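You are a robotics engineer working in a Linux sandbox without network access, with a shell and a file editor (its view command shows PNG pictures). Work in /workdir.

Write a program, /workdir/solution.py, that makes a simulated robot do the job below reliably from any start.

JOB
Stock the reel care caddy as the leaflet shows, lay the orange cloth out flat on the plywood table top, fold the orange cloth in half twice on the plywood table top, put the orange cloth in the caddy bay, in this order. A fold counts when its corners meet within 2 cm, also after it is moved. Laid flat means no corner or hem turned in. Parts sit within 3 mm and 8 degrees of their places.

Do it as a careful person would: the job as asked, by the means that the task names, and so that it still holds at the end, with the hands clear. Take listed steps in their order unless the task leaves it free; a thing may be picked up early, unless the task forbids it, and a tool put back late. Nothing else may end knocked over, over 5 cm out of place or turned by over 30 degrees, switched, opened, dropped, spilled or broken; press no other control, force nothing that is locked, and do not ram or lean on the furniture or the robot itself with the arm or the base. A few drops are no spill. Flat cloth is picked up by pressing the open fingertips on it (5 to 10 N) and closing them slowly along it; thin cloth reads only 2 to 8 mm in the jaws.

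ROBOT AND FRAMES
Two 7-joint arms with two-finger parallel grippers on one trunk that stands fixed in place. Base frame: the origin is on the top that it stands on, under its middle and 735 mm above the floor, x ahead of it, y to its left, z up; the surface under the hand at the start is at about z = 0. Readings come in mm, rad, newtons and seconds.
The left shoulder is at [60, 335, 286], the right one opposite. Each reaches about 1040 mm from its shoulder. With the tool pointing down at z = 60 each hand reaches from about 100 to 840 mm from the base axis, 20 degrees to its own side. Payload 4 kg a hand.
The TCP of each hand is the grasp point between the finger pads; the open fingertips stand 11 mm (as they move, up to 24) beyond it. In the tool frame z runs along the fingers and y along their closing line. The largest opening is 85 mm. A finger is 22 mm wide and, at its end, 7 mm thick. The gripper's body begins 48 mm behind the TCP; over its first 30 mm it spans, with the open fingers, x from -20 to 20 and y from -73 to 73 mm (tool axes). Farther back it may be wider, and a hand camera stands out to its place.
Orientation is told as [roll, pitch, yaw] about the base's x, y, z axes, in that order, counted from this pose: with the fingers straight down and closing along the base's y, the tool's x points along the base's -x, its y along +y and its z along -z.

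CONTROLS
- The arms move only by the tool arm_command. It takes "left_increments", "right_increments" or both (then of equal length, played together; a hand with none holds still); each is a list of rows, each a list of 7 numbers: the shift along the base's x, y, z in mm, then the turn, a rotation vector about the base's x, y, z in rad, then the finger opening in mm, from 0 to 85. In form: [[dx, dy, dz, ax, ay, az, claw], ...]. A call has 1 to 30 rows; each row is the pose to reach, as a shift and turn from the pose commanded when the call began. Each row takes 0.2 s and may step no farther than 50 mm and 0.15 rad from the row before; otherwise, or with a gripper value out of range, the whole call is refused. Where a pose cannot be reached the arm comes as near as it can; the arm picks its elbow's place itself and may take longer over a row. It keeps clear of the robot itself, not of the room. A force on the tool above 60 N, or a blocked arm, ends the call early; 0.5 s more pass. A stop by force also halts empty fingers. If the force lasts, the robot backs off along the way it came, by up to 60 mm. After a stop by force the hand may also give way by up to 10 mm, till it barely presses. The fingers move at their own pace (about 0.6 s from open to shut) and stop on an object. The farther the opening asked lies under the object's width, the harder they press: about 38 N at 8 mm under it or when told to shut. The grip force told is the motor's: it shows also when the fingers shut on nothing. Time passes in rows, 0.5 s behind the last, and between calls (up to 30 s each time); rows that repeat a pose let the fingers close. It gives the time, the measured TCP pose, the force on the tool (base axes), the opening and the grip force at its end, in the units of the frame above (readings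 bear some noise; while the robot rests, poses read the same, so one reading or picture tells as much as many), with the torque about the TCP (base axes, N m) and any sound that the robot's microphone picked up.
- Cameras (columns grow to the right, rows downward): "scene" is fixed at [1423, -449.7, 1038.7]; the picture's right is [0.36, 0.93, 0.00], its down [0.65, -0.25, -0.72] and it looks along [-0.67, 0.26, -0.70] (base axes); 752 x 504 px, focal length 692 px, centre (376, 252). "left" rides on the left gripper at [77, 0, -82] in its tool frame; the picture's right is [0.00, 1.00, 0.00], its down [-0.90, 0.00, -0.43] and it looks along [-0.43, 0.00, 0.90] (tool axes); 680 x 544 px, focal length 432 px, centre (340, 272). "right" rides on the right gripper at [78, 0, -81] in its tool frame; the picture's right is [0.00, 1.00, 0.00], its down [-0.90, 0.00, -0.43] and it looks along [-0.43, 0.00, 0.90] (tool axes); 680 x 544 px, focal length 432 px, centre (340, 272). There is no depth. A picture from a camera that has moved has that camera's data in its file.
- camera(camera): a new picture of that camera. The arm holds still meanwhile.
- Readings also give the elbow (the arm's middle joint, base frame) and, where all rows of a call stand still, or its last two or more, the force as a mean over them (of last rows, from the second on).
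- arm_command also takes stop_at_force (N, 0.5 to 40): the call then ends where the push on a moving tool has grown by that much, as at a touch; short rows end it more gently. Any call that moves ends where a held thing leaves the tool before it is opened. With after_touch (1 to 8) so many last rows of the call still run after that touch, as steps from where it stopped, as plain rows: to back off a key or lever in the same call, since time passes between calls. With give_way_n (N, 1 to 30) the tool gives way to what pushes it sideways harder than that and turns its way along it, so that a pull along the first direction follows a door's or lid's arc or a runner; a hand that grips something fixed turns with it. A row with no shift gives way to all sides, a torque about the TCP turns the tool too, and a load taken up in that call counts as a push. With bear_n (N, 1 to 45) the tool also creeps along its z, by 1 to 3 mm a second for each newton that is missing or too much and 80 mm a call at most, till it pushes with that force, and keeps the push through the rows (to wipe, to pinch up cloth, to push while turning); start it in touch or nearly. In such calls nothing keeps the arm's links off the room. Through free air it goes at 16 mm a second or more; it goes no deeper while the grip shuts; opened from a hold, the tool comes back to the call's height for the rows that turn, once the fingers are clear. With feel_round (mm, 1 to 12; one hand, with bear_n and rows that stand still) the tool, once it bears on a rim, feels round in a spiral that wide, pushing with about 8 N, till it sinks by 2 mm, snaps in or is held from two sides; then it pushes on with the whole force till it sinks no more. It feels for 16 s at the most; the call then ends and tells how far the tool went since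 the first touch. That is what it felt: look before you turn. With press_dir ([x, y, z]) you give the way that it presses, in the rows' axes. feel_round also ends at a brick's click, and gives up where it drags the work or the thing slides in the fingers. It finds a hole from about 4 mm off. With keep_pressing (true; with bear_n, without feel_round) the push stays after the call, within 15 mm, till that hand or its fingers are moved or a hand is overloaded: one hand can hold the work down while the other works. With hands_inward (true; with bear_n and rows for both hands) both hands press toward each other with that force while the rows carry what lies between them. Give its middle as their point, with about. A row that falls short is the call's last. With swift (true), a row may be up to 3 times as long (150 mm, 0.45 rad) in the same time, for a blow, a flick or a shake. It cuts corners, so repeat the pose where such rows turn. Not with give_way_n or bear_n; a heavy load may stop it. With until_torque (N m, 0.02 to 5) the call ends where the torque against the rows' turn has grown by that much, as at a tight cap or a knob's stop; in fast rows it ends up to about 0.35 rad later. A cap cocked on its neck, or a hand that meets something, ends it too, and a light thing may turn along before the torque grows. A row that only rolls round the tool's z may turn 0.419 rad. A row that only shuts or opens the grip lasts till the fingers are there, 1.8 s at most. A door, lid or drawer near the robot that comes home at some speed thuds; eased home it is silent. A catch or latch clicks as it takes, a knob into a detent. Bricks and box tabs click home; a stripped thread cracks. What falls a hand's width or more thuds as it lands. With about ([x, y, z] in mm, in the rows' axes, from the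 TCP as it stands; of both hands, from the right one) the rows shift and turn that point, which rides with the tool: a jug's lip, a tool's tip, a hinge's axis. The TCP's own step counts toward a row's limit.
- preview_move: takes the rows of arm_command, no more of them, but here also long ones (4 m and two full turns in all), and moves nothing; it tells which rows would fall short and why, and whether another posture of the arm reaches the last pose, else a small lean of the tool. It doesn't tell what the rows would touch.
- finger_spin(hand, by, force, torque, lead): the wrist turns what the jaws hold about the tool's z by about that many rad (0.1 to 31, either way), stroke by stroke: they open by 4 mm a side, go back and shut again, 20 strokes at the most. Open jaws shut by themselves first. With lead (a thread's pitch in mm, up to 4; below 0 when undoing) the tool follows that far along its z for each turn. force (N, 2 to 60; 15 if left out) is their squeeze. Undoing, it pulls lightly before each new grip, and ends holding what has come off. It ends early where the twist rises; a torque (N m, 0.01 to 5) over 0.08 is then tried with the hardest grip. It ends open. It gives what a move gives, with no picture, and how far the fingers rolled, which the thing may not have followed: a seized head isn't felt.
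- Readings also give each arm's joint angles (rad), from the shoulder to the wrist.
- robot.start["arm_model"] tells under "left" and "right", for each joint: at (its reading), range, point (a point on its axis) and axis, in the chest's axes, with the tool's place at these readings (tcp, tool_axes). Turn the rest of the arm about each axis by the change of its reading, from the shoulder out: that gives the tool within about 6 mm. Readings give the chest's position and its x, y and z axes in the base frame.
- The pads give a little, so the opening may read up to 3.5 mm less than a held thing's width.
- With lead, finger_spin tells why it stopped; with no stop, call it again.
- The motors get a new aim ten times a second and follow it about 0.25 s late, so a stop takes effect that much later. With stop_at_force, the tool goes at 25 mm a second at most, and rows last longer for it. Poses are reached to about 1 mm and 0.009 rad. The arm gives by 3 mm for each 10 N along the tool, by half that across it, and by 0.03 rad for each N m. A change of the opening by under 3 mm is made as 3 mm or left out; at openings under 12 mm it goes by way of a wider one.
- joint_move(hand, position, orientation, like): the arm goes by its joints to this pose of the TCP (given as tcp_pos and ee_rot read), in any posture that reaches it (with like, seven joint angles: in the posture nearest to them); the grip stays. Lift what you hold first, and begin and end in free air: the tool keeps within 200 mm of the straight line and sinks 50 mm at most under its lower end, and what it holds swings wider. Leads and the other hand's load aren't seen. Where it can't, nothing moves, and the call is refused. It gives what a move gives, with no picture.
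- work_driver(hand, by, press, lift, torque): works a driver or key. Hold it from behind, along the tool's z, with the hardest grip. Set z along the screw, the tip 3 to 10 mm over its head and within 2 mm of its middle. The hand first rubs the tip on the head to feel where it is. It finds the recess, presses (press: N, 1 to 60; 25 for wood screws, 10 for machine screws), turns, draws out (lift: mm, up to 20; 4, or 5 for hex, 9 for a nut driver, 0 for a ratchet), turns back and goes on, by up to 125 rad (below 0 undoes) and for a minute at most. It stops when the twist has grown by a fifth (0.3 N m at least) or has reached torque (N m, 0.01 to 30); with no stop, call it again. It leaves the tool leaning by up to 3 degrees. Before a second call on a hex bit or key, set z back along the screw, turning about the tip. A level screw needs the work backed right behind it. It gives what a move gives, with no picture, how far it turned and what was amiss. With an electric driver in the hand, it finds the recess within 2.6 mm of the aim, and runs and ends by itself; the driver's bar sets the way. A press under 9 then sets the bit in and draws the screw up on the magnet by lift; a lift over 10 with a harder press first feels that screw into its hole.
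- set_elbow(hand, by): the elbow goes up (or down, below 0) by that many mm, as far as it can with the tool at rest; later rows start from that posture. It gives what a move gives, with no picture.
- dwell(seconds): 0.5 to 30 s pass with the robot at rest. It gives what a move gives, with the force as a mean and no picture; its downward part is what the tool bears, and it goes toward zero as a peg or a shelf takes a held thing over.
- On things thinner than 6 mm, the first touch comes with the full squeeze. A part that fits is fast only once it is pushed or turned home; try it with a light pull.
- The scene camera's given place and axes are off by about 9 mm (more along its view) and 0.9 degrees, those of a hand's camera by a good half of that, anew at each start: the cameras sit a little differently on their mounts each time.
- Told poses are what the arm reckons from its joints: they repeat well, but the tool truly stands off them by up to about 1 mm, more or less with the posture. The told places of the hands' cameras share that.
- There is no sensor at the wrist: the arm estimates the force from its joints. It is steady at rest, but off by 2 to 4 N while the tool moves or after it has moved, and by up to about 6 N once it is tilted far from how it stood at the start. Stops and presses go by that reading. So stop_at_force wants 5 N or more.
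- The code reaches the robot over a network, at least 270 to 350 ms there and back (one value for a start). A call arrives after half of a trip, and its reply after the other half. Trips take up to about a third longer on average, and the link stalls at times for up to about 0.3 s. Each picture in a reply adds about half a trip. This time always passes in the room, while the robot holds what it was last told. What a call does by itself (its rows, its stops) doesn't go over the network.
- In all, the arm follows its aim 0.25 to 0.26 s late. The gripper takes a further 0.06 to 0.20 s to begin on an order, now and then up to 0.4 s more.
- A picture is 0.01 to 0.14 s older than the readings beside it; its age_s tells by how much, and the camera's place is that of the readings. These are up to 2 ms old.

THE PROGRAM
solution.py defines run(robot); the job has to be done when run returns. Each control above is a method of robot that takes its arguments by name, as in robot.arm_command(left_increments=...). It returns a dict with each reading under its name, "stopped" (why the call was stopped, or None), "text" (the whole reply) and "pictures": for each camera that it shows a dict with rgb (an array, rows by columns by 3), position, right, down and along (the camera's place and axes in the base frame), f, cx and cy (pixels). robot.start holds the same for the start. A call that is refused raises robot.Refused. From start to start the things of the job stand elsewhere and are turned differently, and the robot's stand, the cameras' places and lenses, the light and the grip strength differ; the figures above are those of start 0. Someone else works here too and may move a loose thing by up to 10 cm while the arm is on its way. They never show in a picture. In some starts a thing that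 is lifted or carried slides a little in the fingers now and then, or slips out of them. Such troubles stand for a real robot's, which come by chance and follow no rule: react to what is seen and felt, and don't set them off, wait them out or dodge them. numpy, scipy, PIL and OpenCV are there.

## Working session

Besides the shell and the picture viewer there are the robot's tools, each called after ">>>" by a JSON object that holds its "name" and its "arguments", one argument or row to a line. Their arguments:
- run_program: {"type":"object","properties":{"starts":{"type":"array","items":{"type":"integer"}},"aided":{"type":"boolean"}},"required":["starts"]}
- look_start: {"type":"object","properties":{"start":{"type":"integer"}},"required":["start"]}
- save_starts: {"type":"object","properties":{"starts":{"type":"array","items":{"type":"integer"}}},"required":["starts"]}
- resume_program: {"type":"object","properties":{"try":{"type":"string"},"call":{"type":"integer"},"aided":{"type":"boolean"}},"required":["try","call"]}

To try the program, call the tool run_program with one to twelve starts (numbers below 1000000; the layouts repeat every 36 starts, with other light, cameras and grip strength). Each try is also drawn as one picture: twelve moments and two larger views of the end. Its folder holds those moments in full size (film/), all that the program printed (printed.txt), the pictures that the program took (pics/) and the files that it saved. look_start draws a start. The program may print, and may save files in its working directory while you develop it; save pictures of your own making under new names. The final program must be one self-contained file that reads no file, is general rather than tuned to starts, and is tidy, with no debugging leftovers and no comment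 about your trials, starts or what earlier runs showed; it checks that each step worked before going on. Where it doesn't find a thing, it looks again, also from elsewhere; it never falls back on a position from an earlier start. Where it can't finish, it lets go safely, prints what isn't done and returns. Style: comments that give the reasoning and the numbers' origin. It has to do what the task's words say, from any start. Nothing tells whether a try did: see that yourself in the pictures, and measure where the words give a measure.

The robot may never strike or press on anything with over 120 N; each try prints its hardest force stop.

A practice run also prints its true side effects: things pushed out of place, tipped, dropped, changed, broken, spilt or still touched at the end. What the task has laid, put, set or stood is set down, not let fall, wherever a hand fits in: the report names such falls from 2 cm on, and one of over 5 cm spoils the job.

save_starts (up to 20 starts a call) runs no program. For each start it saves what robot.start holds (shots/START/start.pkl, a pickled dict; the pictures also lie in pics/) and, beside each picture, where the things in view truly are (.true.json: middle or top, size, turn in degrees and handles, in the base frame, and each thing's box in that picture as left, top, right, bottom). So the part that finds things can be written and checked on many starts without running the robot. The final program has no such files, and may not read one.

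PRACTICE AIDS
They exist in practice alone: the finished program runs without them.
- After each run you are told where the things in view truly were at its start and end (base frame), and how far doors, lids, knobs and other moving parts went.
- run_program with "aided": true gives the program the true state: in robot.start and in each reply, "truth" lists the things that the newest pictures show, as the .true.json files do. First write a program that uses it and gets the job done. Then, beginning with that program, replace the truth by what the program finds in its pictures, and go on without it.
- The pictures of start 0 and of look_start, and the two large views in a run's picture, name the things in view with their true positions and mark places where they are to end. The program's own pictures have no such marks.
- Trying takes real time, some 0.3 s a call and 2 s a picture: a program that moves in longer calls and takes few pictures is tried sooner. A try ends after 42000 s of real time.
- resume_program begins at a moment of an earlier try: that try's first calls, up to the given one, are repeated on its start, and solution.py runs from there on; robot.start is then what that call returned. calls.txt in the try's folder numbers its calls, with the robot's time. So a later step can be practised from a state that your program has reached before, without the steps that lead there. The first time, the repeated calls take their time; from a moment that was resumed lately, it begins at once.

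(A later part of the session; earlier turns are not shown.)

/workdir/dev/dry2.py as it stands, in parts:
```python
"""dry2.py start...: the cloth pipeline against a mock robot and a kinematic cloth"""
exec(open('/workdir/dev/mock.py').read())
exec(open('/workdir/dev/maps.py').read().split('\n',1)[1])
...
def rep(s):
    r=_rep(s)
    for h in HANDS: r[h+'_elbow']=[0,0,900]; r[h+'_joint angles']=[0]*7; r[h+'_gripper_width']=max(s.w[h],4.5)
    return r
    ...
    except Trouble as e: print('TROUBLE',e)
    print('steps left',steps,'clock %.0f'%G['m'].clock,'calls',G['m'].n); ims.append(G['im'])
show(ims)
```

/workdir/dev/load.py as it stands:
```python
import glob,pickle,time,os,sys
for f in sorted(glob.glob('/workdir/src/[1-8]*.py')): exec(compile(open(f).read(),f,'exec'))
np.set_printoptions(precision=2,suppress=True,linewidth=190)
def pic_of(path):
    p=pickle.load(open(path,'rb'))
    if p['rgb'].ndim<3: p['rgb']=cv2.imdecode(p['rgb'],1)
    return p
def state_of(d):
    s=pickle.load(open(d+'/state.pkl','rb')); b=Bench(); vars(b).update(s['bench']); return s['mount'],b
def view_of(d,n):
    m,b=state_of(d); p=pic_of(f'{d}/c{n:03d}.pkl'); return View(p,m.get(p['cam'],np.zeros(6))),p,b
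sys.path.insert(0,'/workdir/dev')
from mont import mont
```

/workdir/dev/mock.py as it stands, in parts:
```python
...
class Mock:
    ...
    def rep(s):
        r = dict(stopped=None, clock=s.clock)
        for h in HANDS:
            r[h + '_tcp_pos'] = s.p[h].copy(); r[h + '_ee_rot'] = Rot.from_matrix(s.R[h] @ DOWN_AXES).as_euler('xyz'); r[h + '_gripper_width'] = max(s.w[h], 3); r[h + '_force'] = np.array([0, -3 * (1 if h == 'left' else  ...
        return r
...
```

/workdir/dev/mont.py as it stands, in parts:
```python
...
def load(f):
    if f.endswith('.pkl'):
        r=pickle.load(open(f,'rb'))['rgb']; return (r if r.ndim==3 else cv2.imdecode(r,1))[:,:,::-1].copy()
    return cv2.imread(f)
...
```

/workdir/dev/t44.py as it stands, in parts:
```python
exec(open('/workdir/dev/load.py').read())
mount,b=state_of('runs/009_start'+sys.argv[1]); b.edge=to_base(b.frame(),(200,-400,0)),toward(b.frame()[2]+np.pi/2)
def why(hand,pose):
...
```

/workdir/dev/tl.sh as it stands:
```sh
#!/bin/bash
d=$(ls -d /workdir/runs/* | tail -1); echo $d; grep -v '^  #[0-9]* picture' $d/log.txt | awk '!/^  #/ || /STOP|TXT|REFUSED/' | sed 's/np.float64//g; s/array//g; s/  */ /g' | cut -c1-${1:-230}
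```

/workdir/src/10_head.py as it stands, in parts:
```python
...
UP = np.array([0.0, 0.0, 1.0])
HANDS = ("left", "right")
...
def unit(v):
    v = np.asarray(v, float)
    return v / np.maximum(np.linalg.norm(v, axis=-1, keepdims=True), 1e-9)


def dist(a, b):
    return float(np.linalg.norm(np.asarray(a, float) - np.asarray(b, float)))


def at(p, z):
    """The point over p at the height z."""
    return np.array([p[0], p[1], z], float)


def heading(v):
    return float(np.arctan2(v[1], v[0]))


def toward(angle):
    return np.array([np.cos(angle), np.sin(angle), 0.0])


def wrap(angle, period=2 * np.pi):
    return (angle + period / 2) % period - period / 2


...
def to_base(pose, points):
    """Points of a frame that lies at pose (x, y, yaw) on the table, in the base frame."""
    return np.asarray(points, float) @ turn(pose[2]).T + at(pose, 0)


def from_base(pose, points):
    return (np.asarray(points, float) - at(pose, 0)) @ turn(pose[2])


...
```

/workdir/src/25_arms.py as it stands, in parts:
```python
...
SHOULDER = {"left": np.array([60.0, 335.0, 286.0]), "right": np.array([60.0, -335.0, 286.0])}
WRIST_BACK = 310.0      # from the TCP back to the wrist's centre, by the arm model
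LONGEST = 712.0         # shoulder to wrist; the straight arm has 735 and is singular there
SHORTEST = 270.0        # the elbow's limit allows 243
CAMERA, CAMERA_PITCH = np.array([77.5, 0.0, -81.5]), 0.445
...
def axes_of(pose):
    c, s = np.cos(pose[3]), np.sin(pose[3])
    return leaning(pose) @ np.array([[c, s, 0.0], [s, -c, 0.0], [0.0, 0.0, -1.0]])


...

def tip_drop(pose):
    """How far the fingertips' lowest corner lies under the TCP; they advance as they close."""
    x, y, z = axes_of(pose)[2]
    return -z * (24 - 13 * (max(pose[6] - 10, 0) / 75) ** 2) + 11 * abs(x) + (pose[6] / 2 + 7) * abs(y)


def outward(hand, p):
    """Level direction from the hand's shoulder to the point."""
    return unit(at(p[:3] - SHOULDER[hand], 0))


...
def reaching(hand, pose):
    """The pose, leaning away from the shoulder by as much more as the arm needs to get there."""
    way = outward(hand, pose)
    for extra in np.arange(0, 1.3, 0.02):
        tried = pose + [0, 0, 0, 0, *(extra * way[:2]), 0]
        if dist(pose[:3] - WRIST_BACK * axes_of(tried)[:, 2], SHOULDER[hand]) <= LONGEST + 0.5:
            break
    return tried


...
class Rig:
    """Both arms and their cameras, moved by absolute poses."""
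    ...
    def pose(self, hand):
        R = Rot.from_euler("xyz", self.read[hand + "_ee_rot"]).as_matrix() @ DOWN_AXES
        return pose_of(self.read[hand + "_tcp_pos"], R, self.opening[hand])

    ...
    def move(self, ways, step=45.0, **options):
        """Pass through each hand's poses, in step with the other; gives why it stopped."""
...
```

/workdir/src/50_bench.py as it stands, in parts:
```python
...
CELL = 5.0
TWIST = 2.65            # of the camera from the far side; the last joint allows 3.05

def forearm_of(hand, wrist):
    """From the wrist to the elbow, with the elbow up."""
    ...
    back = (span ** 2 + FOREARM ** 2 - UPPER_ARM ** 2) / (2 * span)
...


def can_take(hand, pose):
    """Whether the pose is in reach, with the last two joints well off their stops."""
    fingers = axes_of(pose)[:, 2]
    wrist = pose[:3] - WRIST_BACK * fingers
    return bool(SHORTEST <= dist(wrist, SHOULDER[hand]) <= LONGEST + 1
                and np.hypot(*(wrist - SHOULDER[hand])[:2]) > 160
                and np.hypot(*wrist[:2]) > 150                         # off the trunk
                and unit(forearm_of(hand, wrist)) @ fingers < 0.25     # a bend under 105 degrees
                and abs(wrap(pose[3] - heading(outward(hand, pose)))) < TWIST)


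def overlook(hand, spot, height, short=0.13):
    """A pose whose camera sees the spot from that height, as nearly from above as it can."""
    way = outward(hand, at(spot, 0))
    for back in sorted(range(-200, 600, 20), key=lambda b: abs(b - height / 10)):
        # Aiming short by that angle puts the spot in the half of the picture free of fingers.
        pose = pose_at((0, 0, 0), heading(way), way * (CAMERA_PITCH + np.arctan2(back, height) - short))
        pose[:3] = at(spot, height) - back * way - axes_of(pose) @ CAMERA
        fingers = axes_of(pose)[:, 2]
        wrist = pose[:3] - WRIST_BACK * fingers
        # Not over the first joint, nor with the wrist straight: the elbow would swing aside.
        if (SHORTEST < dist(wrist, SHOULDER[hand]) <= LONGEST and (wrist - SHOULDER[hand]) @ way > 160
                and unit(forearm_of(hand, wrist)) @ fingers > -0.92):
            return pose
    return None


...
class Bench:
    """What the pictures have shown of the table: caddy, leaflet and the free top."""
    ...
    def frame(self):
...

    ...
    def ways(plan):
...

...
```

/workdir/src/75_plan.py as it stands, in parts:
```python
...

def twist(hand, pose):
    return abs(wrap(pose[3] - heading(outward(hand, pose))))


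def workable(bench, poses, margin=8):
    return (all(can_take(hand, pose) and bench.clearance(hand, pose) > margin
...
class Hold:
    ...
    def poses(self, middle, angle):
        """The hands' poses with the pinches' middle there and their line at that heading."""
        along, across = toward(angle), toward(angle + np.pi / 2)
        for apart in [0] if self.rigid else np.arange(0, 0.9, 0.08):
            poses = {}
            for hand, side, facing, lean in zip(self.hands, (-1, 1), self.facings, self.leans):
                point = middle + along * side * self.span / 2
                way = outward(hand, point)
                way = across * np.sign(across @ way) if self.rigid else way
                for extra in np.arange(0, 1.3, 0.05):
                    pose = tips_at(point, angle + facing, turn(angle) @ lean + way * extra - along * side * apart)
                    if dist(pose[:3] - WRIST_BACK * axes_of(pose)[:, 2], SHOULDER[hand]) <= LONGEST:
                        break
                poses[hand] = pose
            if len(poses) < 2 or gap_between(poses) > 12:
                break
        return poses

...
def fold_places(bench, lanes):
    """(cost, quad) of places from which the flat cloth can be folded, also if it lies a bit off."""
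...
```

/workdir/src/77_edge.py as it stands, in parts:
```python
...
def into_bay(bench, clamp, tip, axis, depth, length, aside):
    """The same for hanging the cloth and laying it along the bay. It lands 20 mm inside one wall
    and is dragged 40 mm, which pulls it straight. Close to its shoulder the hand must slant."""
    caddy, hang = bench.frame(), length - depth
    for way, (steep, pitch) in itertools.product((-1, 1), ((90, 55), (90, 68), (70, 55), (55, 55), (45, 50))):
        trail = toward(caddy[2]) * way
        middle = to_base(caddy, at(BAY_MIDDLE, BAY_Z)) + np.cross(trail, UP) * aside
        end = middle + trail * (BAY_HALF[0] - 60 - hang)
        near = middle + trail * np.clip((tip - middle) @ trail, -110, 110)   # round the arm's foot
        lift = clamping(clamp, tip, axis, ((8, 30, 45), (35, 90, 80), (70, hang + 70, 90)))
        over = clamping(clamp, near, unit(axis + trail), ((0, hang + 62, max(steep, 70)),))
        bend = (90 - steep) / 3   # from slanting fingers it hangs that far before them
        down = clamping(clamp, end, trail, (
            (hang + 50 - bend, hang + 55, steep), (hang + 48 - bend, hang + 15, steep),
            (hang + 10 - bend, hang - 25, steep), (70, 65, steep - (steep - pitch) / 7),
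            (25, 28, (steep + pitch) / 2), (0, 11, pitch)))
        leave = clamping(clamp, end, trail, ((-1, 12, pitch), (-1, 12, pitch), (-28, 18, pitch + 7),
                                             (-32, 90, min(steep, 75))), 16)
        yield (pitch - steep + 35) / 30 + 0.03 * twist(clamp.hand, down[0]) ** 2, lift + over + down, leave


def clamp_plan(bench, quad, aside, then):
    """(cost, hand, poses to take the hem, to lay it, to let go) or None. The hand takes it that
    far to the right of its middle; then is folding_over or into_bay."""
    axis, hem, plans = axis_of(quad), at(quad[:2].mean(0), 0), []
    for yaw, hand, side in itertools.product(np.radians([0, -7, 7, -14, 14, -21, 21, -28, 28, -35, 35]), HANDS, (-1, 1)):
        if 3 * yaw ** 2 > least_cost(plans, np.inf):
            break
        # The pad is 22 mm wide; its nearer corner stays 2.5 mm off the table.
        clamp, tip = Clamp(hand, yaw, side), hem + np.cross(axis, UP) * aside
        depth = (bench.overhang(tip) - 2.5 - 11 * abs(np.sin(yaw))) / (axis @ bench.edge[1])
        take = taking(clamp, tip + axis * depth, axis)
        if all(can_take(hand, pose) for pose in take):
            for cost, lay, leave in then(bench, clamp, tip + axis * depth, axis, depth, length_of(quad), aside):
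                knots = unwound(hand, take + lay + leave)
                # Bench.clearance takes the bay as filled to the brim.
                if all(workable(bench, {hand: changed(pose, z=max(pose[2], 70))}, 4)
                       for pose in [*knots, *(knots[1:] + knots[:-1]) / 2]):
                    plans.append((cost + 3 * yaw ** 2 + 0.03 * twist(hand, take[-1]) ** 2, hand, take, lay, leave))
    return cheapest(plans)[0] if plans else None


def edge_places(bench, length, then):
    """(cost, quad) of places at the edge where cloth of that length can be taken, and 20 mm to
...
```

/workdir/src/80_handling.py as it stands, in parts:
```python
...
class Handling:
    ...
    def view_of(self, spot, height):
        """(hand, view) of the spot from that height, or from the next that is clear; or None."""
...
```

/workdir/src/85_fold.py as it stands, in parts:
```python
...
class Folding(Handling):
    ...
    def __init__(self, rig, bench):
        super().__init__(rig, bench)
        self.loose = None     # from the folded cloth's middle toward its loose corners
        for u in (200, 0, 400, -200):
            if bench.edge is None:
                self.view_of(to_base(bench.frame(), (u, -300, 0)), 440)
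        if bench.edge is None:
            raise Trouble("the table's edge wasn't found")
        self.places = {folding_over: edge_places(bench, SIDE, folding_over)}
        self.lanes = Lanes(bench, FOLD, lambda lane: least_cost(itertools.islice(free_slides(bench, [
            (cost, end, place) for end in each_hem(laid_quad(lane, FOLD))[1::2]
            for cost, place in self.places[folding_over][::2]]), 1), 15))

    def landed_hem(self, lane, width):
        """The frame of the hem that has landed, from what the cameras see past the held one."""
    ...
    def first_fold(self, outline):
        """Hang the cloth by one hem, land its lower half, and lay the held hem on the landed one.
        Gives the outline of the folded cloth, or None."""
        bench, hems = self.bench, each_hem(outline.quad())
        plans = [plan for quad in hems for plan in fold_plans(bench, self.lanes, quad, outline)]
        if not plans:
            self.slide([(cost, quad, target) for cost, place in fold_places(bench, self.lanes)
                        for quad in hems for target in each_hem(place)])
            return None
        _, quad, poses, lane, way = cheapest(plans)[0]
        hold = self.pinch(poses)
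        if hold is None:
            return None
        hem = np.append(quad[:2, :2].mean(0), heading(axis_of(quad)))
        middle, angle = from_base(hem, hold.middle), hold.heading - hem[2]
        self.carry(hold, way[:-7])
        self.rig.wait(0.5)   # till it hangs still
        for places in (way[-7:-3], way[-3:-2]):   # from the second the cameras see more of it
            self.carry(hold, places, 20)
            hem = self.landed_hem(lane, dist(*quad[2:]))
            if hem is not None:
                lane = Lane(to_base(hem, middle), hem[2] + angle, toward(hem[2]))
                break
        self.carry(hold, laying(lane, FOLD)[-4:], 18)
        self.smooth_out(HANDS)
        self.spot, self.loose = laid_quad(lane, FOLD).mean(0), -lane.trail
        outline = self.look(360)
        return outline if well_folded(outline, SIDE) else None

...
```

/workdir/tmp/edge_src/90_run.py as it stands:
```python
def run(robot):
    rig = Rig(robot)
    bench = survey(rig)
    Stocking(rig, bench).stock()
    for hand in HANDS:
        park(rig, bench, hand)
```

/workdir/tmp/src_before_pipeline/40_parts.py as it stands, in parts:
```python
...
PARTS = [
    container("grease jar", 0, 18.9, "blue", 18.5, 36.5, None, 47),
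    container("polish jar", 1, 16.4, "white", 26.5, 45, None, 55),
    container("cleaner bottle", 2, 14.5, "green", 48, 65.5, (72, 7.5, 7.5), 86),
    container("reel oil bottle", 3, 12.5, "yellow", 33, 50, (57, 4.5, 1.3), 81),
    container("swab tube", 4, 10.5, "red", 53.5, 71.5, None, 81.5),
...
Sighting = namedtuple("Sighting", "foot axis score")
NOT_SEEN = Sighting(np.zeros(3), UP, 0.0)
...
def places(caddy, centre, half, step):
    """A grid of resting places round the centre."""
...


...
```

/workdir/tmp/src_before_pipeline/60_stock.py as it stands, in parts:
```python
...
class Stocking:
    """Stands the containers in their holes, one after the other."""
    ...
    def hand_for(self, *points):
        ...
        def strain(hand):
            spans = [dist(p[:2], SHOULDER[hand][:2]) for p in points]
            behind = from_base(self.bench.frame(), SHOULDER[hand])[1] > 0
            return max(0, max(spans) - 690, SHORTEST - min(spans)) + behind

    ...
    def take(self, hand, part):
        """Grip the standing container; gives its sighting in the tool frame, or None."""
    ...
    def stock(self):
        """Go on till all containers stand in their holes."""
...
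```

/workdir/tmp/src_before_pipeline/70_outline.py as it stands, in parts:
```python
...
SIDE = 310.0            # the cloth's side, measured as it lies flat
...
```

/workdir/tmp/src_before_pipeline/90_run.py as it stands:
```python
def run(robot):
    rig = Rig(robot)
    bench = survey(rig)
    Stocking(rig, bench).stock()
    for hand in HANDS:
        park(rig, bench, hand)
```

```bash
cd /workdir; python3 - <<'EOF'
p='/workdir/src/50_bench.py'; s=open(p).read()
a=s.index("def can_take("); b=s.index("def overlook(")
s=s[:a]+'''def wrist_of(pose):
    return pose[:3] - WRIST_BACK * axes_of(pose)[:, 2]


def wrist_bend(hand, pose):
    return np.arccos(np.clip(-unit(forearm_of(hand, wrist_of(pose))) @ axes_of(pose)[:, 2], -1, 1))


def twist(hand, pose):
    return abs(wrap(pose[3] - heading(outward(hand, pose))))


def can_take(hand, pose):
    """Whether the pose is in reach, with the last two joints well off their stops."""
    wrist = wrist_of(pose)
    return bool(SHORTEST <= dist(wrist, SHOULDER[hand]) <= LONGEST + 1
                and np.hypot(*(wrist - SHOULDER[hand])[:2]) > 160
                and np.hypot(*wrist[:2]) > 150                         # off the trunk
                and wrist_bend(hand, pose) < BEND and twist(hand, pose) < TWIST)


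'''+s[b:]
s=s.replace("TWIST = 2.65 ","BEND = 1.93             # of the wrist; its joint allows 2.04\nTWIST = 2.65 ")
s=s.replace('''        fingers = axes_of(pose)[:, 2]
        wrist = pose[:3] - WRIST_BACK * fingers
        # Not over''','''        wrist = wrist_of(pose)
        # Not over''').replace("and unit(forearm_of(hand, wrist)) @ fingers > -0.92):","and wrist_bend(hand, pose) > 0.4):")
s=s.replace("if (SHORTEST < dist(wrist, SHOULDER[hand]) <= LONGEST and","if (SHORTEST + 15 < dist(wrist, SHOULDER[hand]) <= LONGEST and")
# wrist_of belongs with the arms
s=s.replace('''def wrist_of(pose):
    return pose[:3] - WRIST_BACK * axes_of(pose)[:, 2]


''','')
open(p,'w').write(s)
p='/workdir/src/25_arms.py'; s=open(p).read()
s=s.replace("SHORTEST = 270.0 ","SHORTEST = 255.0 ")
s=s.replace('''def tip_drop(pose):''','''def wrist_of(pose):
    return pose[:3] - WRIST_BACK * axes_of(pose)[:, 2]


def tip_drop(pose):''')
s=s.replace("if dist(pose[:3] - WRIST_BACK * axes_of(tried)[:, 2], SHOULDER[hand]) <= LONGEST + 0.5:","if dist(wrist_of(tried), SHOULDER[hand]) <= LONGEST + 0.5:")
open(p,'w').write(s)
p='/workdir/src/60_stock.py'; s=open(p).read()
s=s.replace("SHORTEST - min(spans))","SHORTEST + 15 - min(spans))"); open(p,'w').write(s)
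p='/workdir/src/75_plan.py'; s=open(p).read()
s=s.replace('''def twist(hand, pose):
    return abs(wrap(pose[3] - heading(outward(hand, pose))))


''','').replace("if dist(pose[:3] - WRIST_BACK * axes_of(pose)[:, 2], SHOULDER[hand]) <= LONGEST:","if dist(wrist_of(pose), SHOULDER[hand]) <= LONGEST:")
open(p,'w').write(s)
p='/workdir/src/77_edge.py'; s=open(p).read()
s=s.replace('''                    plans.append((cost + 3 * yaw ** 2 + 0.03 * twist(hand, take[-1]) ** 2, hand, take, lay, leave))''','''                    plans.append((cost + 3 * yaw ** 2 + 0.03 * twist(hand, take[-1]) ** 2
                                  + 4 * max(wrist_bend(hand, take[-2]) - 1.75, 0), hand, take, lay, leave))
                    break''')
s=s.replace('''    for way, (steep, pitch) in itertools.product((-1, 1), ((90, 55), (90, 68), (70, 55), (55, 55), (45, 50))):''','''    for (steep, pitch), way in itertools.product(((90, 55), (90, 68), (70, 55), (55, 55), (45, 50)), (-1, 1)):''')
s=s.replace("yield (pitch - steep + 35) / 30 + 0.03","yield (pitch - steep + 35) / 60 + 0.03")
open(p,'w').write(s)
EOF
cat > dev/t45.py <<'EOF'
exec(open('/workdir/dev/load.py').read())
for s in sys.argv[1:]:
    mount,b=state_of('runs/009_start'+s); b.edge=to_base(b.frame(),(200,-400,0)),toward(b.frame()[2]+np.pi/2); print('==',s)
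    for L,then in ((SIDE,folding_over),(SIDE/2,into_bay)):
        t=time.time(); P=edge_places(b,L,then); out=[]
        for c,q in P:
            pl=[clamp_plan(b,q,a,then) for a in (-13,13)]
            out.append('u%d c%.2f %s'%(from_base(b.frame(),q[:2].mean(0))[0],c,'/'.join('%.2f'%p[0] if p else '-' for p in pl)))
        print(then.__name__,'%.1fs'%(time.time()-t),' | '.join(out))
EOF
python3 dev/t45.py 6 5 15 1 31 33
```

```text
== 6
folding_over 0.4s u239 c0.40 0.40/0.40 | u259 c0.72 0.40/0.40 | u279 c0.72 0.40/0.72 | u299 c0.72 0.72/0.72 | u320 c1.12 0.72/1.12 | u339 c1.12 1.12/1.12
into_bay 1.5s u-160 c0.02 0.02/0.14 | u-140 c0.02 0.02/0.06 | u-120 c0.02 0.02/0.06 | u-100 c0.02 0.02/0.06 | u-80 c0.02 0.02/0.06 | u-60 c0.02 0.02/0.06 | u-40 c0.02 0.02/0.06 | u-20 c0.06 0.02/0.06 | u0 c0.06 0.02/0.06 | u19 c0.06 0.06/0.06 | u39 c0.06 0.06/0.06 | u59 c0.11 0.06/0.08 | u79 c0.19 0.06/0.16 | u100 c0.19 0.14/0.19 | u119 c0.19 0.20/0.19 | u139 c0.19 0.20/0.19 | u159 c0.19 0.20/0.19 | u180 c0.25 0.20/0.22 | u199 c0.34 0.20/0.30 | u219 c0.42 0.28/0.42 | u239 c0.42 0.42/0.42 | u259 c0.73 0.42/0.42 | u279 c0.73 0.42/0.73 | u299 c0.73 0.74/0.73 | u320 c1.14 0.74/1.14 | u339 c1.14 1.14/1.14
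== 5
folding_over 0.5s u239 c0.29 0.18/0.26 | u259 c0.40 0.23/0.35 | u279 c0.40 0.32/0.40 | u299 c0.40 0.40/0.40 | u319 c0.72 0.40/0.72 | u339 c0.72 0.72/0.72 | u359 c1.12 0.72/1.12 | u379 c1.12 0.72/1.12
into_bay 1.2s u-100 c0.02 0.02/0.01 | u-80 c0.02 0.02/0.01 | u-60 c0.01 0.02/0.01 | u-40 c0.01 0.02/0.01 | u-20 c0.01 0.01/0.01 | u0 c0.01 0.01/0.01 | u19 c0.04 0.01/0.01 | u39 c0.06 0.01/0.06 | u59 c0.06 0.06/0.06 | u79 c0.06 0.06/0.06 | u99 c0.07 0.06/0.06 | u119 c0.16 0.06/0.13 | u139 c0.19 0.10/0.19 | u159 c0.19 0.19/0.19 | u179 c0.19 0.19/0.19 | u199 c0.19 0.19/0.19 | u219 c0.21 0.19/0.19 | u239 c0.30 0.19/0.27 | u259 c0.42 0.24/0.36 | u279 c0.42 0.33/0.41 | u299 c0.42 0.42/0.41 | u319 c0.73 0.42/0.73 | u339 c0.73 0.73/0.73 | u359 c1.14 0.73/1.13 | u379 c1.14 0.73/1.13
== 15
folding_over 0.5s u239 c0.00 0.00/0.00 | u259 c0.00 0.00/0.00 | u280 c0.00 0.00/0.00 | u299 c0.00 0.00/0.00 | u320 c0.00 0.00/0.00 | u340 c0.00 0.00/0.00 | u359 c0.03 0.00/0.00 | u379 c0.05 0.00/0.05 | u400 c0.05 0.05/0.05 | u420 c0.05 0.05/0.05 | u440 c0.06 0.05/0.04 | u460 c0.14 0.04/0.11 | u480 c0.18 0.09/0.18 | u500 c0.18 0.17/0.18
into_bay 0.7s u199 c0.06 0.01/0.01 | u219 c0.01 0.01/0.01 | u239 c0.01 0.01/0.01 | u259 c0.01 0.01/0.01 | u280 c0.01 0.01/0.00 | u299 c0.01 0.01/0.00 | u320 c0.01 0.01/0.00 | u340 c0.00 0.01/0.00 | u359 c0.04 0.00/0.00 | u379 c0.05 0.00/0.05 | u400 c0.05 0.05/0.05 | u420 c0.05 0.05/0.05 | u440 c0.06 0.05/0.05 | u460 c0.15 0.05/0.11 | u480 c0.18 0.09/0.18 | u500 c0.18 0.18/0.18
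== 1
folding_over 0.5s u240 c0.00 0.00/0.00 | u260 c0.00 0.00/0.00 | u280 c0.00 0.00/0.00 | u299 c0.00 0.00/0.00 | u320 c0.00 0.00/0.00 | u340 c0.00 0.00/0.00 | u360 c0.03 0.00/0.00 | u380 c0.05 0.00/0.05 | u400 c0.05 0.05/0.05 | u420 c0.05 0.05/0.05 | u440 c0.05 0.05/0.04 | u460 c0.13 0.04/0.10 | u480 c0.18 0.08/0.18 | u500 c0.18 0.16/0.18
into_bay 0.7s u200 c0.06 0.01/0.01 | u220 c0.01 0.01/0.01 | u240 c0.01 0.01/0.01 | u260 c0.01 0.01/0.01 | u280 c0.01 0.01/0.00 | u299 c0.01 0.01/0.00 | u320 c0.01 0.01/0.00 | u340 c0.00 0.01/0.00 | u360 c0.03 0.00/0.00 | u380 c0.05 0.00/0.05 | u400 c0.05 0.05/0.05 | u420 c0.05 0.05/0.05 | u440 c0.05 0.05/0.05 | u460 c0.14 0.05/0.11 | u480 c0.18 0.08/0.18 | u500 c0.18 0.17/0.18
== 31
folding_over 0.8s u239 c0.36 0.32/0.21 | u259 c0.36 0.20/0.26 | u279 c0.34 0.25/0.32 | u299 c0.39 0.30/0.37 | u319 c0.40 0.36/0.40 | u339 c0.40 0.40/0.40 | u359 c0.40 0.40/0.40 | u379 c0.41 0.40/0.40 | u399 c0.46 0.40/0.44 | u419 c0.50 0.43/0.49 | u439 c0.55 0.47/0.54 | u459 c0.61 0.52/0.59 | u479 c0.68 0.57/0.65 | u499 c0.72 0.63/0.72
into_bay 3.8s u179 c0.47 0.67/0.44 | u199 c0.55 0.75/0.52 | u219 c0.94 0.83/0.67 | u239 c1.01 0.90/0.74 | u259 c1.08 0.97/0.81 | u279 c1.16 1.04/0.88 | u299 c1.24 1.11/0.96
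== 33
folding_over 0.8s u240 c0.36 0.31/0.21 | u260 c0.36 0.20/0.26 | u280 c0.33 0.25/0.31 | u300 c0.39 0.30/0.37 | u320 c0.40 0.35/0.40 | u340 c0.40 0.40/0.40 | u360 c0.40 0.40/0.40 | u380 c0.41 0.40/0.40 | u400 c0.46 0.40/0.44 | u420 c0.50 0.43/0.48 | u440 c0.55 0.47/0.53 | u460 c0.61 0.52/0.59 | u480 c0.67 0.57/0.65 | u499 c0.72 0.63/0.72
into_bay 5.2s u180 c0.46 0.67/0.44 | u200 c0.55 0.74/0.52 | u220 c0.85 0.83/0.67 | u240 c0.90 0.90/0.73 | u260 c0.95 0.96/0.80 | u280 c1.00 1.03/0.88 | u300 c1.06 1.11/0.96 | u320 c1.11 1.18/1.09 | u340 c1.18 1.27/1.15 | u360 c1.24 -/1.22 | u380 c1.31 -/1.28 | u400 c1.38 -/1.36 | u420 c1.47 -/1.44
```

```bash
cd /workdir; python3 - <<'EOF'
p='/workdir/src/85_fold.py'; s=open(p).read()
s=s.replace('''            for cost, place in self.places[folding_over][::2]]), 1), 15))
''','''            for cost, place in self.places[folding_over][::2]]), 1), 15))
        self.fold_places = functools.cache(lambda: fold_places(bench, self.lanes))
''').replace("for cost, place in fold_places(bench, self.lanes)\n","for cost, place in self.fold_places()\n")
open(p,'w').write(s)
EOF
(SEED=1 V=1 python3 dev/dry2.py 31 33 1 > tmp/d1.txt 2>&1 &) ; SEED=2 V=1 python3 dev/dry2.py 0 24 15 3 > tmp/d2.txt 2>&1; sleep 5; cat tmp/d1.txt tmp/d2.txt | grep -v "tidy\|__init__\|edge_places" | sed 's/np.float64//; s/array//g; s/  */ /g' | cut -c1-170
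```

```text
== 31 [ 276.51 -209.03 -0.79]
 spread_plans cpu 2.8 sim 0 
 laid Lane(middle=([ 510., -510., 0.]), heading=(-0.5235987755982988), trail=([ 0.5 , 0.87, -0. ]))
 fold_places cpu 4.6 sim 0 
 slide right 7 lean 0.00
 slid to [ 599.88 -429.72 0. ] turn 0.33
 first_fold cpu 4.7 sim 11 -> None
!! cannot take left [ 523.89 -260.77 31.51 1.29 -0.07 -0.24 24. ] bear pinch
!! cannot take left [ 527.73 -261.87 31.87 1.29 -0.07 -0.24 16. ] bear pinch
!! cannot take left [ 531.58 -262.96 31.95 1.29 -0.07 -0.24 8. ] bear pinch
!! cannot take left [ 535.43 -264.05 31.95 1.29 -0.07 -0.24 0. ] bear pinch
!! cannot take left [ 535.43 -264.05 31.95 1.29 -0.07 -0.24 0. ] bear pinch
!! cannot take left [ 535.43 -264.05 31.95 1.29 -0.07 -0.24 0. ] bear pinch
!! cannot take left [ 535.43 -264.05 43.95 1.29 -0.07 -0.24 0. ] pinch first_fold
 fold lane Lane(middle=([ 650., -310., 0.]), heading=(-0.2617993877991494), trail=([-0.26, -0.97, 0. ]))
!! cannot take right [ 773.01 -343. 27.92 1.31 0. 0. 40. ] bear smooth_out
!! cannot take right [ 776.88 -344.01 26.66 1.31 0. 0. 48. ] bear smooth_out
!! cannot take right [ 776.88 -344.01 26.66 1.31 0. 0. 48. ] bear smooth_out
!! cannot take right [ 776.88 -344.01 26.66 1.31 0. 0. 48. ] bear smooth_out
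!! cannot take right [ 776.88 -344.01 26.66 1.31 0. 0. 48. ] withdraw smooth_out
!! cannot take right [ 776.88 -344.01 26.66 1.31 0. 0. 48. ] withdraw smooth_out
 first_fold cpu 0.3 sim 42 
 slide right 31 lean 0.00
 slid to [ 341.63 -653.08 0. ] turn 1.04
 clamp right take [ 213.17 -750.62 6.84 -1.01 1.19 0.67 50. ] end [ 435.47 -538.26 30.84 -0.72 -0.31 -0.66 0. ] loose [-0.71 0.71 0. ]
 second_fold cpu 0.3 sim 50 
 slide right 22 lean 0.00
 slid to [ 159.54 -580.63 0. ] turn 1.59
 clamp right take [ 94.89 -629.78 6.99 -0.77 0.94 0.98 50. ] end [ 303.33 -290.98 38.66 0.79 -0.43 0.43 0. ] loose [-1.42 -0.03 0. ]
 stow cpu 2.5 sim 60 
steps left [] clock 241 calls 74
== 33 [ 277.58 -209.1 -0.78]
 spread_plans cpu 2.5 sim 0 
 laid Lane(middle=([ 490., -570., 0.]), heading=(-0.5235987755982988), trail=([ 0.5 , 0.87, -0. ]))
 fold_places cpu 1.2 sim 0 
 slide right 12 lean 0.00
 slid to [ 469.88 -529.72 0. ] turn 0.27
 first_fold cpu 1.3 sim 12 -> None
 slide right 4 lean 0.00
 slid to [ 469.88 -529.72 0. ] turn 0.08
 first_fold cpu 0.6 sim 11 -> None
 spread_plans cpu 2.4 sim 0 
!! cannot take left [ 364.03 -379.37 32.27 -0.27 0.35 -0.1 16. ] bear pinch
!! cannot take left [ 362.95 -383.22 32.35 -0.27 0.35 -0.1 8. ] bear pinch
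!! cannot take left [ 361.88 -387.07 32.35 -0.27 0.35 -0.1 0. ] bear pinch
!! cannot take left [ 361.88 -387.07 32.35 -0.27 0.35 -0.1 0. ] bear pinch
!! cannot take left [ 361.88 -387.07 32.35 -0.27 0.35 -0.1 0. ] bear pinch
!! cannot take left [ 361.88 -387.07 44.35 -0.27 0.35 -0.1 0. ] pinch spread
 laid Lane(middle=([ 430., -550., 0.]), heading=(-0.7853981633974483), trail=([ 0.71, 0.71, -0. ]))
 slide right 10 lean 0.00
 slid to [ 469.88 -529.72 0. ] turn 0.42
 first_fold cpu 0.1 sim 12 -> None
!! cannot take left [ 381.77 -366.72 31.51 1.37 -0.05 -0.24 24. ] bear pinch
!! cannot take left [ 385.69 -367.52 31.87 1.37 -0.05 -0.24 16. ] bear pinch
!! cannot take left [ 389.61 -368.32 31.95 1.37 -0.05 -0.24 8. ] bear pinch
!! cannot take left [ 393.53 -369.11 31.95 1.37 -0.05 -0.24 0. ] bear pinch
!! cannot take left [ 393.53 -369.11 31.95 1.37 -0.05 -0.24 0. ] bear pinch
!! cannot take left [ 393.53 -369.11 31.95 1.37 -0.05 -0.24 0. ] bear pinch
!! cannot take left [ 393.53 -369.11 43.95 1.37 -0.05 -0.24 0. ] pinch first_fold
 fold lane Lane(middle=([ 650., -310., 0.]), heading=(-0.2617993877991494), trail=([-0.26, -0.97, 0. ]))
 first_fold cpu 0.8 sim 45 
 slide right 30 lean 0.00
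 slid to [ 328.98 -638.96 0. ] turn 1.06
 clamp right take [ 200.37 -737.24 6.66 -1.08 1.26 0.56 50. ] end [ 413.31 -521.25 30.16 -0.64 -0.18 -0.75 0. ] loose [-0.71 0.71 0. ]
 second_fold cpu 0.3 sim 49 
 slide right 22 lean 0.00
 slid to [ 160.98 -580.81 0. ] turn 1.57
 clamp right take [ 93.81 -627.48 6.99 -0.79 0.96 0.96 50. ] end [ 303.64 -290.19 38.66 0.79 -0.43 0.43 0. ] loose [-1.41 -0. 0. ]
 stow cpu 2.5 sim 59 
steps left [] clock 344 calls 107
== 1 [ 313.51 -102.84 -0.79]
 spread_plans cpu 2.1 sim 0 
!! cannot take left [ 423.31 -334.08 31.95 0.09 0.49 0.04 24. ] bear pinch
!! cannot take left [ 423.67 -338.06 32.28 0.09 0.49 0.04 16. ] bear pinch
!! cannot take left [ 424.04 -342.04 32.35 0.09 0.49 0.04 8. ] bear pinch
!! cannot take left [ 424.4 -346.02 32.35 0.09 0.49 0.04 0. ] bear pinch
!! cannot take left [ 424.4 -346.02 32.35 0.09 0.49 0.04 0. ] bear pinch
!! cannot take left [ 424.4 -346.02 32.35 0.09 0.49 0.04 0. ] bear pinch
!! cannot take left [ 424.4 -346.02 44.35 0.09 0.49 0.04 0. ] pinch spread
 laid Lane(middle=([ 430., -470., 0.]), heading=(-0.7853981633974483), trail=([ 0.71, 0.71, -0. ]))
 fold_places cpu 20.9 sim 0 
 slide right 5 lean 0.00
 slid to [ 532.5 -394.23 0. ] turn 0.23
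 first_fold cpu 22.6 sim 11 -> None
!! cannot take left [ 512.34 -215.92 30. 1.02 0. 0. 8. ] bear pinch
!! cannot take left [ 515.76 -218. 30. 1.02 0. 0. 0. ] bear pinch
!! cannot take left [ 515.76 -218. 30. 1.02 0. 0. 0. ] bear pinch
!! cannot take left [ 515.76 -218. 30. 1.02 0. 0. 0. ] bear pinch
!! cannot take left [ 515.76 -218. 42. 1.02 0. 0. 0. ] pinch first_fold
 fold lane Lane(middle=([ 570., -350., 0.]), heading=(-0.5235987755982988), trail=([-0.5 , -0.87, 0. ]))
 first_fold cpu 0.3 sim 41 
 slide right 20 lean 0.00
 slid to [ 392.84 -561.02 0. ] turn 1.29
 clamp right take [ 270.77 -662.37 6.99 -0.79 0.96 0.96 50. ] end [ 482.47 -450.67 31.39 -0.79 -0.49 -0.49 0. ] loose [-0.71 0.71 0. ]
 second_fold cpu 0.3 sim 45 
 slide right 22 lean 0.00
 slid to [ 309.76 -587.56 0. ] turn 1.57
 clamp right take [ 245.23 -636.85 6.99 -0.79 0.96 0.96 50. ] end [ 339.91 -184.36 38.66 0.79 -0.43 0.43 0. ] loose [-1.41 -0. 0. ]
 stow cpu 0.6 sim 59 
steps left [] clock 233 calls 73
== 0 [445.07 -2.46 0. ]
 spread_plans cpu 7.2 sim 0 
!! cannot take left [686.23 -1.66 29.92 0.19 0. 0. 16. ] bear pinch
!! cannot take left [686.97 -5.59 30. 0.19 0. 0. 8. ] bear pinch
!! cannot take left [687.71 -9.52 30. 0.19 0. 0. 0. ] bear pinch
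!! cannot take left [687.71 -9.52 30. 0.19 0. 0. 0. ] bear pinch
!! cannot take left [687.71 -9.52 30. 0.19 0. 0. 0. ] bear pinch
!! cannot take left [687.71 -9.52 42. 0.19 0. 0. 0. ] pinch spread
 laid Lane(middle=([ 630., -110., 0.]), heading=(-1.5707963267948966), trail=([ 1., 0., -0.]))
 fold_places cpu 11.6 sim 0 
 slide right 6 lean 0.33
!! cannot take right [798.72 -13.9 43.28 0.4 0.28 0.12 70. ] touch_down slide
 slid to [775. -40. 0.] turn 0.12
 first_fold cpu 11.7 sim 12 -> None
 fold lane Lane(middle=([790., -50., 0.]), heading=(-1.5707963267948966), trail=([-1., -0., 0.]))
 first_fold cpu 0.2 sim 40 
 slide right 16 lean 0.00
 slid to [ 685.1 -270.43 0. ] turn 0.01
 clamp right take [ 685.88 -430.7 6.66 -0.31 0.52 1.28 50. ] end [ 689.05 -118.49 30.16 0.12 0.39 -0.67 0. ] loose [ 1. -0. 0.]
 second_fold cpu 0.3 sim 43 
 slide right 22 lean 0.00
 slid to [ 685.11 -347.93 0. ] turn -1.56
 clamp right take [ 689.96 -430.69 6.66 -0.31 0.52 1.27 50. ] end [523.7 -24.05 37.35 1.45 -0.58 0.39 0. ] loose [ 1.01 -0.99 0. ]
 stow cpu 0.9 sim 59 
steps left [] clock 234 calls 72
== 24 [394.69 -3.15 0. ]
 spread_plans cpu 7.4 sim 0 
 laid Lane(middle=([ 670., -230., 0.]), heading=(-0.5235987755982988), trail=([ 0.5 , 0.87, -0. ]))
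!! cannot take right [ 786.79 -296.61 29.56 1.04 0.05 0. 32. ] bear smooth_out
!! cannot take right [ 790.24 -298.63 28.76 1.04 0.05 0. 40. ] bear smooth_out
!! cannot take right [ 793.68 -300.65 27.67 1.04 0.05 0. 48. ] bear smooth_out
!! cannot take right [ 793.68 -300.65 27.67 1.04 0.05 0. 48. ] bear smooth_out
!! cannot take right [ 793.68 -300.65 27.67 1.04 0.05 0. 48. ] bear smooth_out
!! cannot take right [ 793.68 -300.65 27.67 1.04 0.05 0. 48. ] withdraw smooth_out
!! cannot take right [ 793.68 -300.65 27.67 1.04 0.05 0. 48. ] withdraw smooth_out
 fold_places cpu 24.0 sim 0 
 slide right 10 lean 0.48
 slid to [715. -20. 0.] turn 0.51
 first_fold cpu 24.6 sim 13 -> None
!! cannot take right [ 854.07 -135.45 32.27 -0.03 0.37 -0.01 16. ] bear pinch
!! cannot take right [ 854.2 -131.45 32.35 -0.03 0.37 -0.01 8. ] bear pinch
!! cannot take right [ 854.33 -127.45 32.35 -0.03 0.37 -0.01 0. ] bear pinch
!! cannot take right [ 854.33 -127.45 32.35 -0.03 0.37 -0.01 0. ] bear pinch
!! cannot take right [ 854.33 -127.45 32.35 -0.03 0.37 -0.01 0. ] bear pinch
!! cannot take right [ 854.33 -127.45 44.35 -0.03 0.37 -0.01 0. ] pinch first_fold
 fold lane Lane(middle=([750., -50., 0.]), heading=(-1.5707963267948966), trail=([-1., -0., 0.]))
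 first_fold cpu 0.3 sim 40 
 slide right 16 lean 0.00
 slid to [ 674.79 -271.05 0. ] turn 0.04
 clamp right take [ 683.1 -431.58 6.66 -0.28 0.47 1.29 50. ] end [ 676.14 -115.43 30.16 0.16 0.41 -0.66 0. ] loose [1. 0. 0.]
 second_fold cpu 0.3 sim 43 
 slide right 22 lean 0.00
 slid to [ 634.81 -348.56 0. ] turn -1.60
 clamp right take [ 644.2 -431.11 6.84 -0.18 0.31 1.33 50. ] end [475.2 -21.93 38.08 1.49 -0.6 0.26 0. ] loose [ 0.98 -1.02 0. ]
 stow cpu 0.8 sim 59 
steps left [] clock 233 calls 72
== 15 [ 313.28 -104.03 -0.79]
 spread_plans cpu 1.4 sim 0 
!! cannot take left [ 477.55 -328.29 31.93 -0.17 0.36 -0.06 24. ] bear pinch
!! cannot take left [ 476.87 -332.23 32.27 -0.17 0.36 -0.06 16. ] bear pinch
!! cannot take left [ 476.2 -336.18 32.35 -0.17 0.36 -0.06 8. ] bear pinch
!! cannot take left [ 475.53 -340.12 32.35 -0.17 0.36 -0.06 0. ] bear pinch
!! cannot take left [ 475.53 -340.12 32.35 -0.17 0.36 -0.06 0. ] bear pinch
!! cannot take left [ 475.53 -340.12 32.35 -0.17 0.36 -0.06 0. ] bear pinch
!! cannot take left [ 475.53 -340.12 44.35 -0.17 0.36 -0.06 0. ] pinch spread
 laid Lane(middle=([ 410., -490., 0.]), heading=(-0.7853981633974483), trail=([ 0.71, 0.71, -0. ]))
!! cannot take right [ 562.29 -640.3 31.11 0.78 -0.28 0.35 16. ] bear smooth_out
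!! cannot take right [ 564.61 -642.57 32.51 0.78 -0.28 0.35 24. ] bear smooth_out
!! cannot take right [ 566.94 -644.85 33.63 0.78 -0.28 0.35 32. ] bear smooth_out
!! cannot take right [ 569.27 -647.13 34.49 0.78 -0.28 0.35 40. ] bear smooth_out
!! cannot take right [ 571.59 -649.41 35.08 0.78 -0.28 0.35 48. ] bear smooth_out
!! cannot take right [ 571.59 -649.41 35.08 0.78 -0.28 0.35 48. ] bear smooth_out
!! cannot take right [ 571.59 -649.41 35.08 0.78 -0.28 0.35 48. ] bear smooth_out
!! cannot take right [ 571.59 -649.41 35.08 0.78 -0.28 0.35 48. ] withdraw smooth_out
!! cannot take right [ 571.59 -649.41 35.08 0.78 -0.28 0.35 48. ] withdraw smooth_out
 fold_places cpu 19.7 sim 0 
 slide right 6 lean 0.00
 slid to [ 552.5 -374.23 0. ] turn 0.28
 first_fold cpu 21.4 sim 12 -> None
!! cannot take left [ 531.23 -198.15 30. 1.02 0. 0. 0. ] bear pinch
!! cannot take left [ 531.23 -198.15 30. 1.02 0. 0. 0. ] bear pinch
!! cannot take left [ 531.23 -198.15 30. 1.02 0. 0. 0. ] bear pinch
!! cannot take left [ 531.23 -198.15 42. 1.02 0. 0. 0. ] pinch first_fold
 fold lane Lane(middle=([ 570., -350., 0.]), heading=(-0.5235987755982988), trail=([-0.5 , -0.87, 0. ]))
 first_fold cpu 0.3 sim 41 
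 slide right 21 lean 0.00
 slid to [ 391.69 -562.37 0. ] turn 1.29
 slide right 3 lean 0.00
 slid to [ 391.69 -562.37 0. ] turn 0.06
 clamp right take [ 264.32 -658.33 6.99 -0.83 1.01 0.92 50. ] end [ 494.13 -448.57 31.39 -0.83 -0.52 -0.47 0. ] loose [-0.75 0.67 0. ]
 second_fold cpu 0.4 sim 57 
 slide right 23 lean 0.00
 slid to [ 308.56 -588.74 0. ] turn 1.61
 slide right 3 lean 0.00
 slid to [ 308.56 -588.74 0. ] turn -0.00
 clamp right take [ 243.67 -637.63 6.99 -0.77 0.95 0.97 50. ] end [ 338.98 -185.06 38.66 0.78 -0.43 0.43 0. ] loose [-1.37 -0.09 0. ]
 stow cpu 0.7 sim 73 
steps left [] clock 266 calls 90
== 3 [444.57 -2.92 -0. ]
 spread_plans cpu 2.9 sim 0 
!! cannot take left [675.92 -51.66 31.08 0.65 0.1 0.07 16. ] bear pinch
!! cannot take left [678.33 -54.85 31.16 0.65 0.1 0.07 8. ] bear pinch
!! cannot take left [680.75 -58.04 31.16 0.65 0.1 0.07 0. ] bear pinch
!! cannot take left [680.75 -58.04 31.16 0.65 0.1 0.07 0. ] bear pinch
!! cannot take left [680.75 -58.04 31.16 0.65 0.1 0.07 0. ] bear pinch
!! cannot take left [680.75 -58.04 43.16 0.65 0.1 0.07 0. ] pinch spread
 laid Lane(middle=([ 630., -110., 0.]), heading=(-1.5707963267948966), trail=([ 1., 0., -0.]))
 fold_places cpu 10.0 sim 0 
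 slide left 8 lean 0.39
 slid to [775. -40. 0.] turn 0.01
 first_fold cpu 10.9 sim 11 -> None
 fold lane Lane(middle=([790., -50., 0.]), heading=(-1.5707963267948966), trail=([-1., -0., 0.]))
 first_fold cpu 0.2 sim 40 
 slide right 17 lean 0.00
 slid to [ 683.68 -271.71 0. ] turn -0.01
 clamp right take [ 685.75 -431.92 6.66 -0.32 0.53 1.27 50. ] end [ 692.55 -122.6 30.16 0.11 0.38 -0.67 0. ] loose [ 1. -0.01 0. ]
 second_fold cpu 0.3 sim 43 
 slide right 22 lean 0.00
 slid to [ 683.42 -349.21 0. ] turn -1.55
 slide right 6 lean 0.00
 slid to [ 623.42 -349.02 0. ] turn 0.04
 clamp right take [ 632.58 -431.57 6.84 -0.19 0.32 1.33 50. ] end [523.53 -21.99 38.08 1.49 -0.6 0.26 0. ] loose [ 1.05 -0.94 0. ]
 stow cpu 1.0 sim 72 
steps left [] clock 253 calls 82
```

```bash
cd /workdir; cat > dev/dry3.py <<'EOF'
"""dry3.py start...: stocking against a mock robot with the vision stubbed by the truth"""
exec(open('/workdir/dev/mock.py').read())
_rep=Mock.rep
def rep(s):
    r=_rep(s)
    for h in HANDS: r[h+'_elbow']=[0,0,900]; r[h+'_joint angles']=[0]*7; r[h+'_gripper_width']=s.w[h]+5
    return r
Mock.rep=rep
for s in sys.argv[1:]:
    d='runs/009_start'+s; mount,b=state_of(d); T={}
    for f in sorted(glob.glob(d+'/c*.pkl'))[:8]:
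        for t in pic_of(f)['truth']: T[t['name']]=t
    v,p,_=view_of(d,int(sorted(glob.glob(d+'/c*.pkl'))[0][-7:-4])); m=Mock(); rig=Rig(m); rig.look=lambda h:v
    where={P.hole:Sighting(at(T[P.name]['centre'],8),UP,0.6) for P in PARTS}
    if s=='0': where[4]=Sighting(at(where[4].foot,8+10.5),toward(0.2),0.6)
    find_standing=lambda v,m,part,feet: where[part.hole] if where[part.hole].axis[2]==1 else NOT_SEEN
    find_lying=lambda v,m,part,feet: where[part.hole]
    fit_freely=lambda l,part,s: s
    sharpen=lambda v,m,part,foot,axis: Sighting(foot,axis,0.5)
    find_in_grip=lambda v,m,part,pose,held: held
    ins=set(); in_its_hole=lambda v,m,part,c: part.hole in ins
    Bench.check_caddy=Bench.follow_caddy=lambda *a:True
    S=Stocking(rig,b); _i=S.insert; _sa=S.stand_at; _lw=S.low_way
    def insert(hand,part,held):
        r=_i(hand,part,held); print(' ',part.name,hand,'ok' if r is None else 'FAIL','t %.0f'%m.clock); ins.add(part.hole); return r
    def stand_at(hand,part,held,foot,facing): print('  stand',foot); where[part.hole]=Sighting(foot,UP,0.6); _sa(hand,part,held,foot,facing)
    def low_way(*a): r=_lw(*a); print('   low' if r is not None else '   high',end=''); return r
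    S.insert=insert; S.stand_at=stand_at; S.low_way=low_way
    def mv(ways,*a,**k):
        for h,w in ways.items():
            for q in w:
                if not can_take(h,q): print('!! cannot take',h,q,'tw %.2f'%twist(h,q),sys._getframe(2).f_code.co_name,sys._getframe(3).f_code.co_name)
        return Rig.move(rig,ways,*a,**k)
    rig.move=mv
    t=time.process_time(); print('==',s); S.stock(); print('clock %.0f'%m.clock,'calls',m.n,'cpu %.0f'%(time.process_time()-t))
EOF
python3 dev/dry3.py 0 5 15 31 2>&1 | cut -c1-160
```

```text
== 0
   low  grease jar right ok t 19
   low  polish jar right ok t 35
   low  cleaner bottle right ok t 51
   low  reel oil bottle right ok t 67
  stand [ 605.07 -202.46    0.  ]
!! cannot take right [ 523.2  -249.72  130.      0.52    1.13    0.65   34.  ] tw 0.34 travel search
  swab tube right ok t 118
   low  wax stick right ok t 135
   low  graphite tube right ok t 151
clock 152 calls 82 cpu 4
== 5
   high  grease jar right ok t 20
   low  polish jar right ok t 37
   low  cleaner bottle right ok t 53
   low  reel oil bottle right ok t 69
   low  swab tube right ok t 84
   low  wax stick right ok t 101
   low  graphite tube right ok t 116
clock 118 calls 71 cpu 3
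== 15
   high  grease jar right ok t 20
   low  polish jar right ok t 36
   low  cleaner bottle left ok t 58
   low  reel oil bottle right ok t 79
   low  swab tube right ok t 95
   low  wax stick right ok t 111
   low  graphite tube right ok t 127
clock 128 calls 73 cpu 3
== 31
   high  grease jar left ok t 24
   low  polish jar left ok t 40
   low  cleaner bottle left ok t 57
   low  reel oil bottle right ok t 77
   low  swab tube left ok t 99
   low  wax stick left ok t 115
   low  graphite tube right ok t 136
clock 138 calls 74 cpu 3
```

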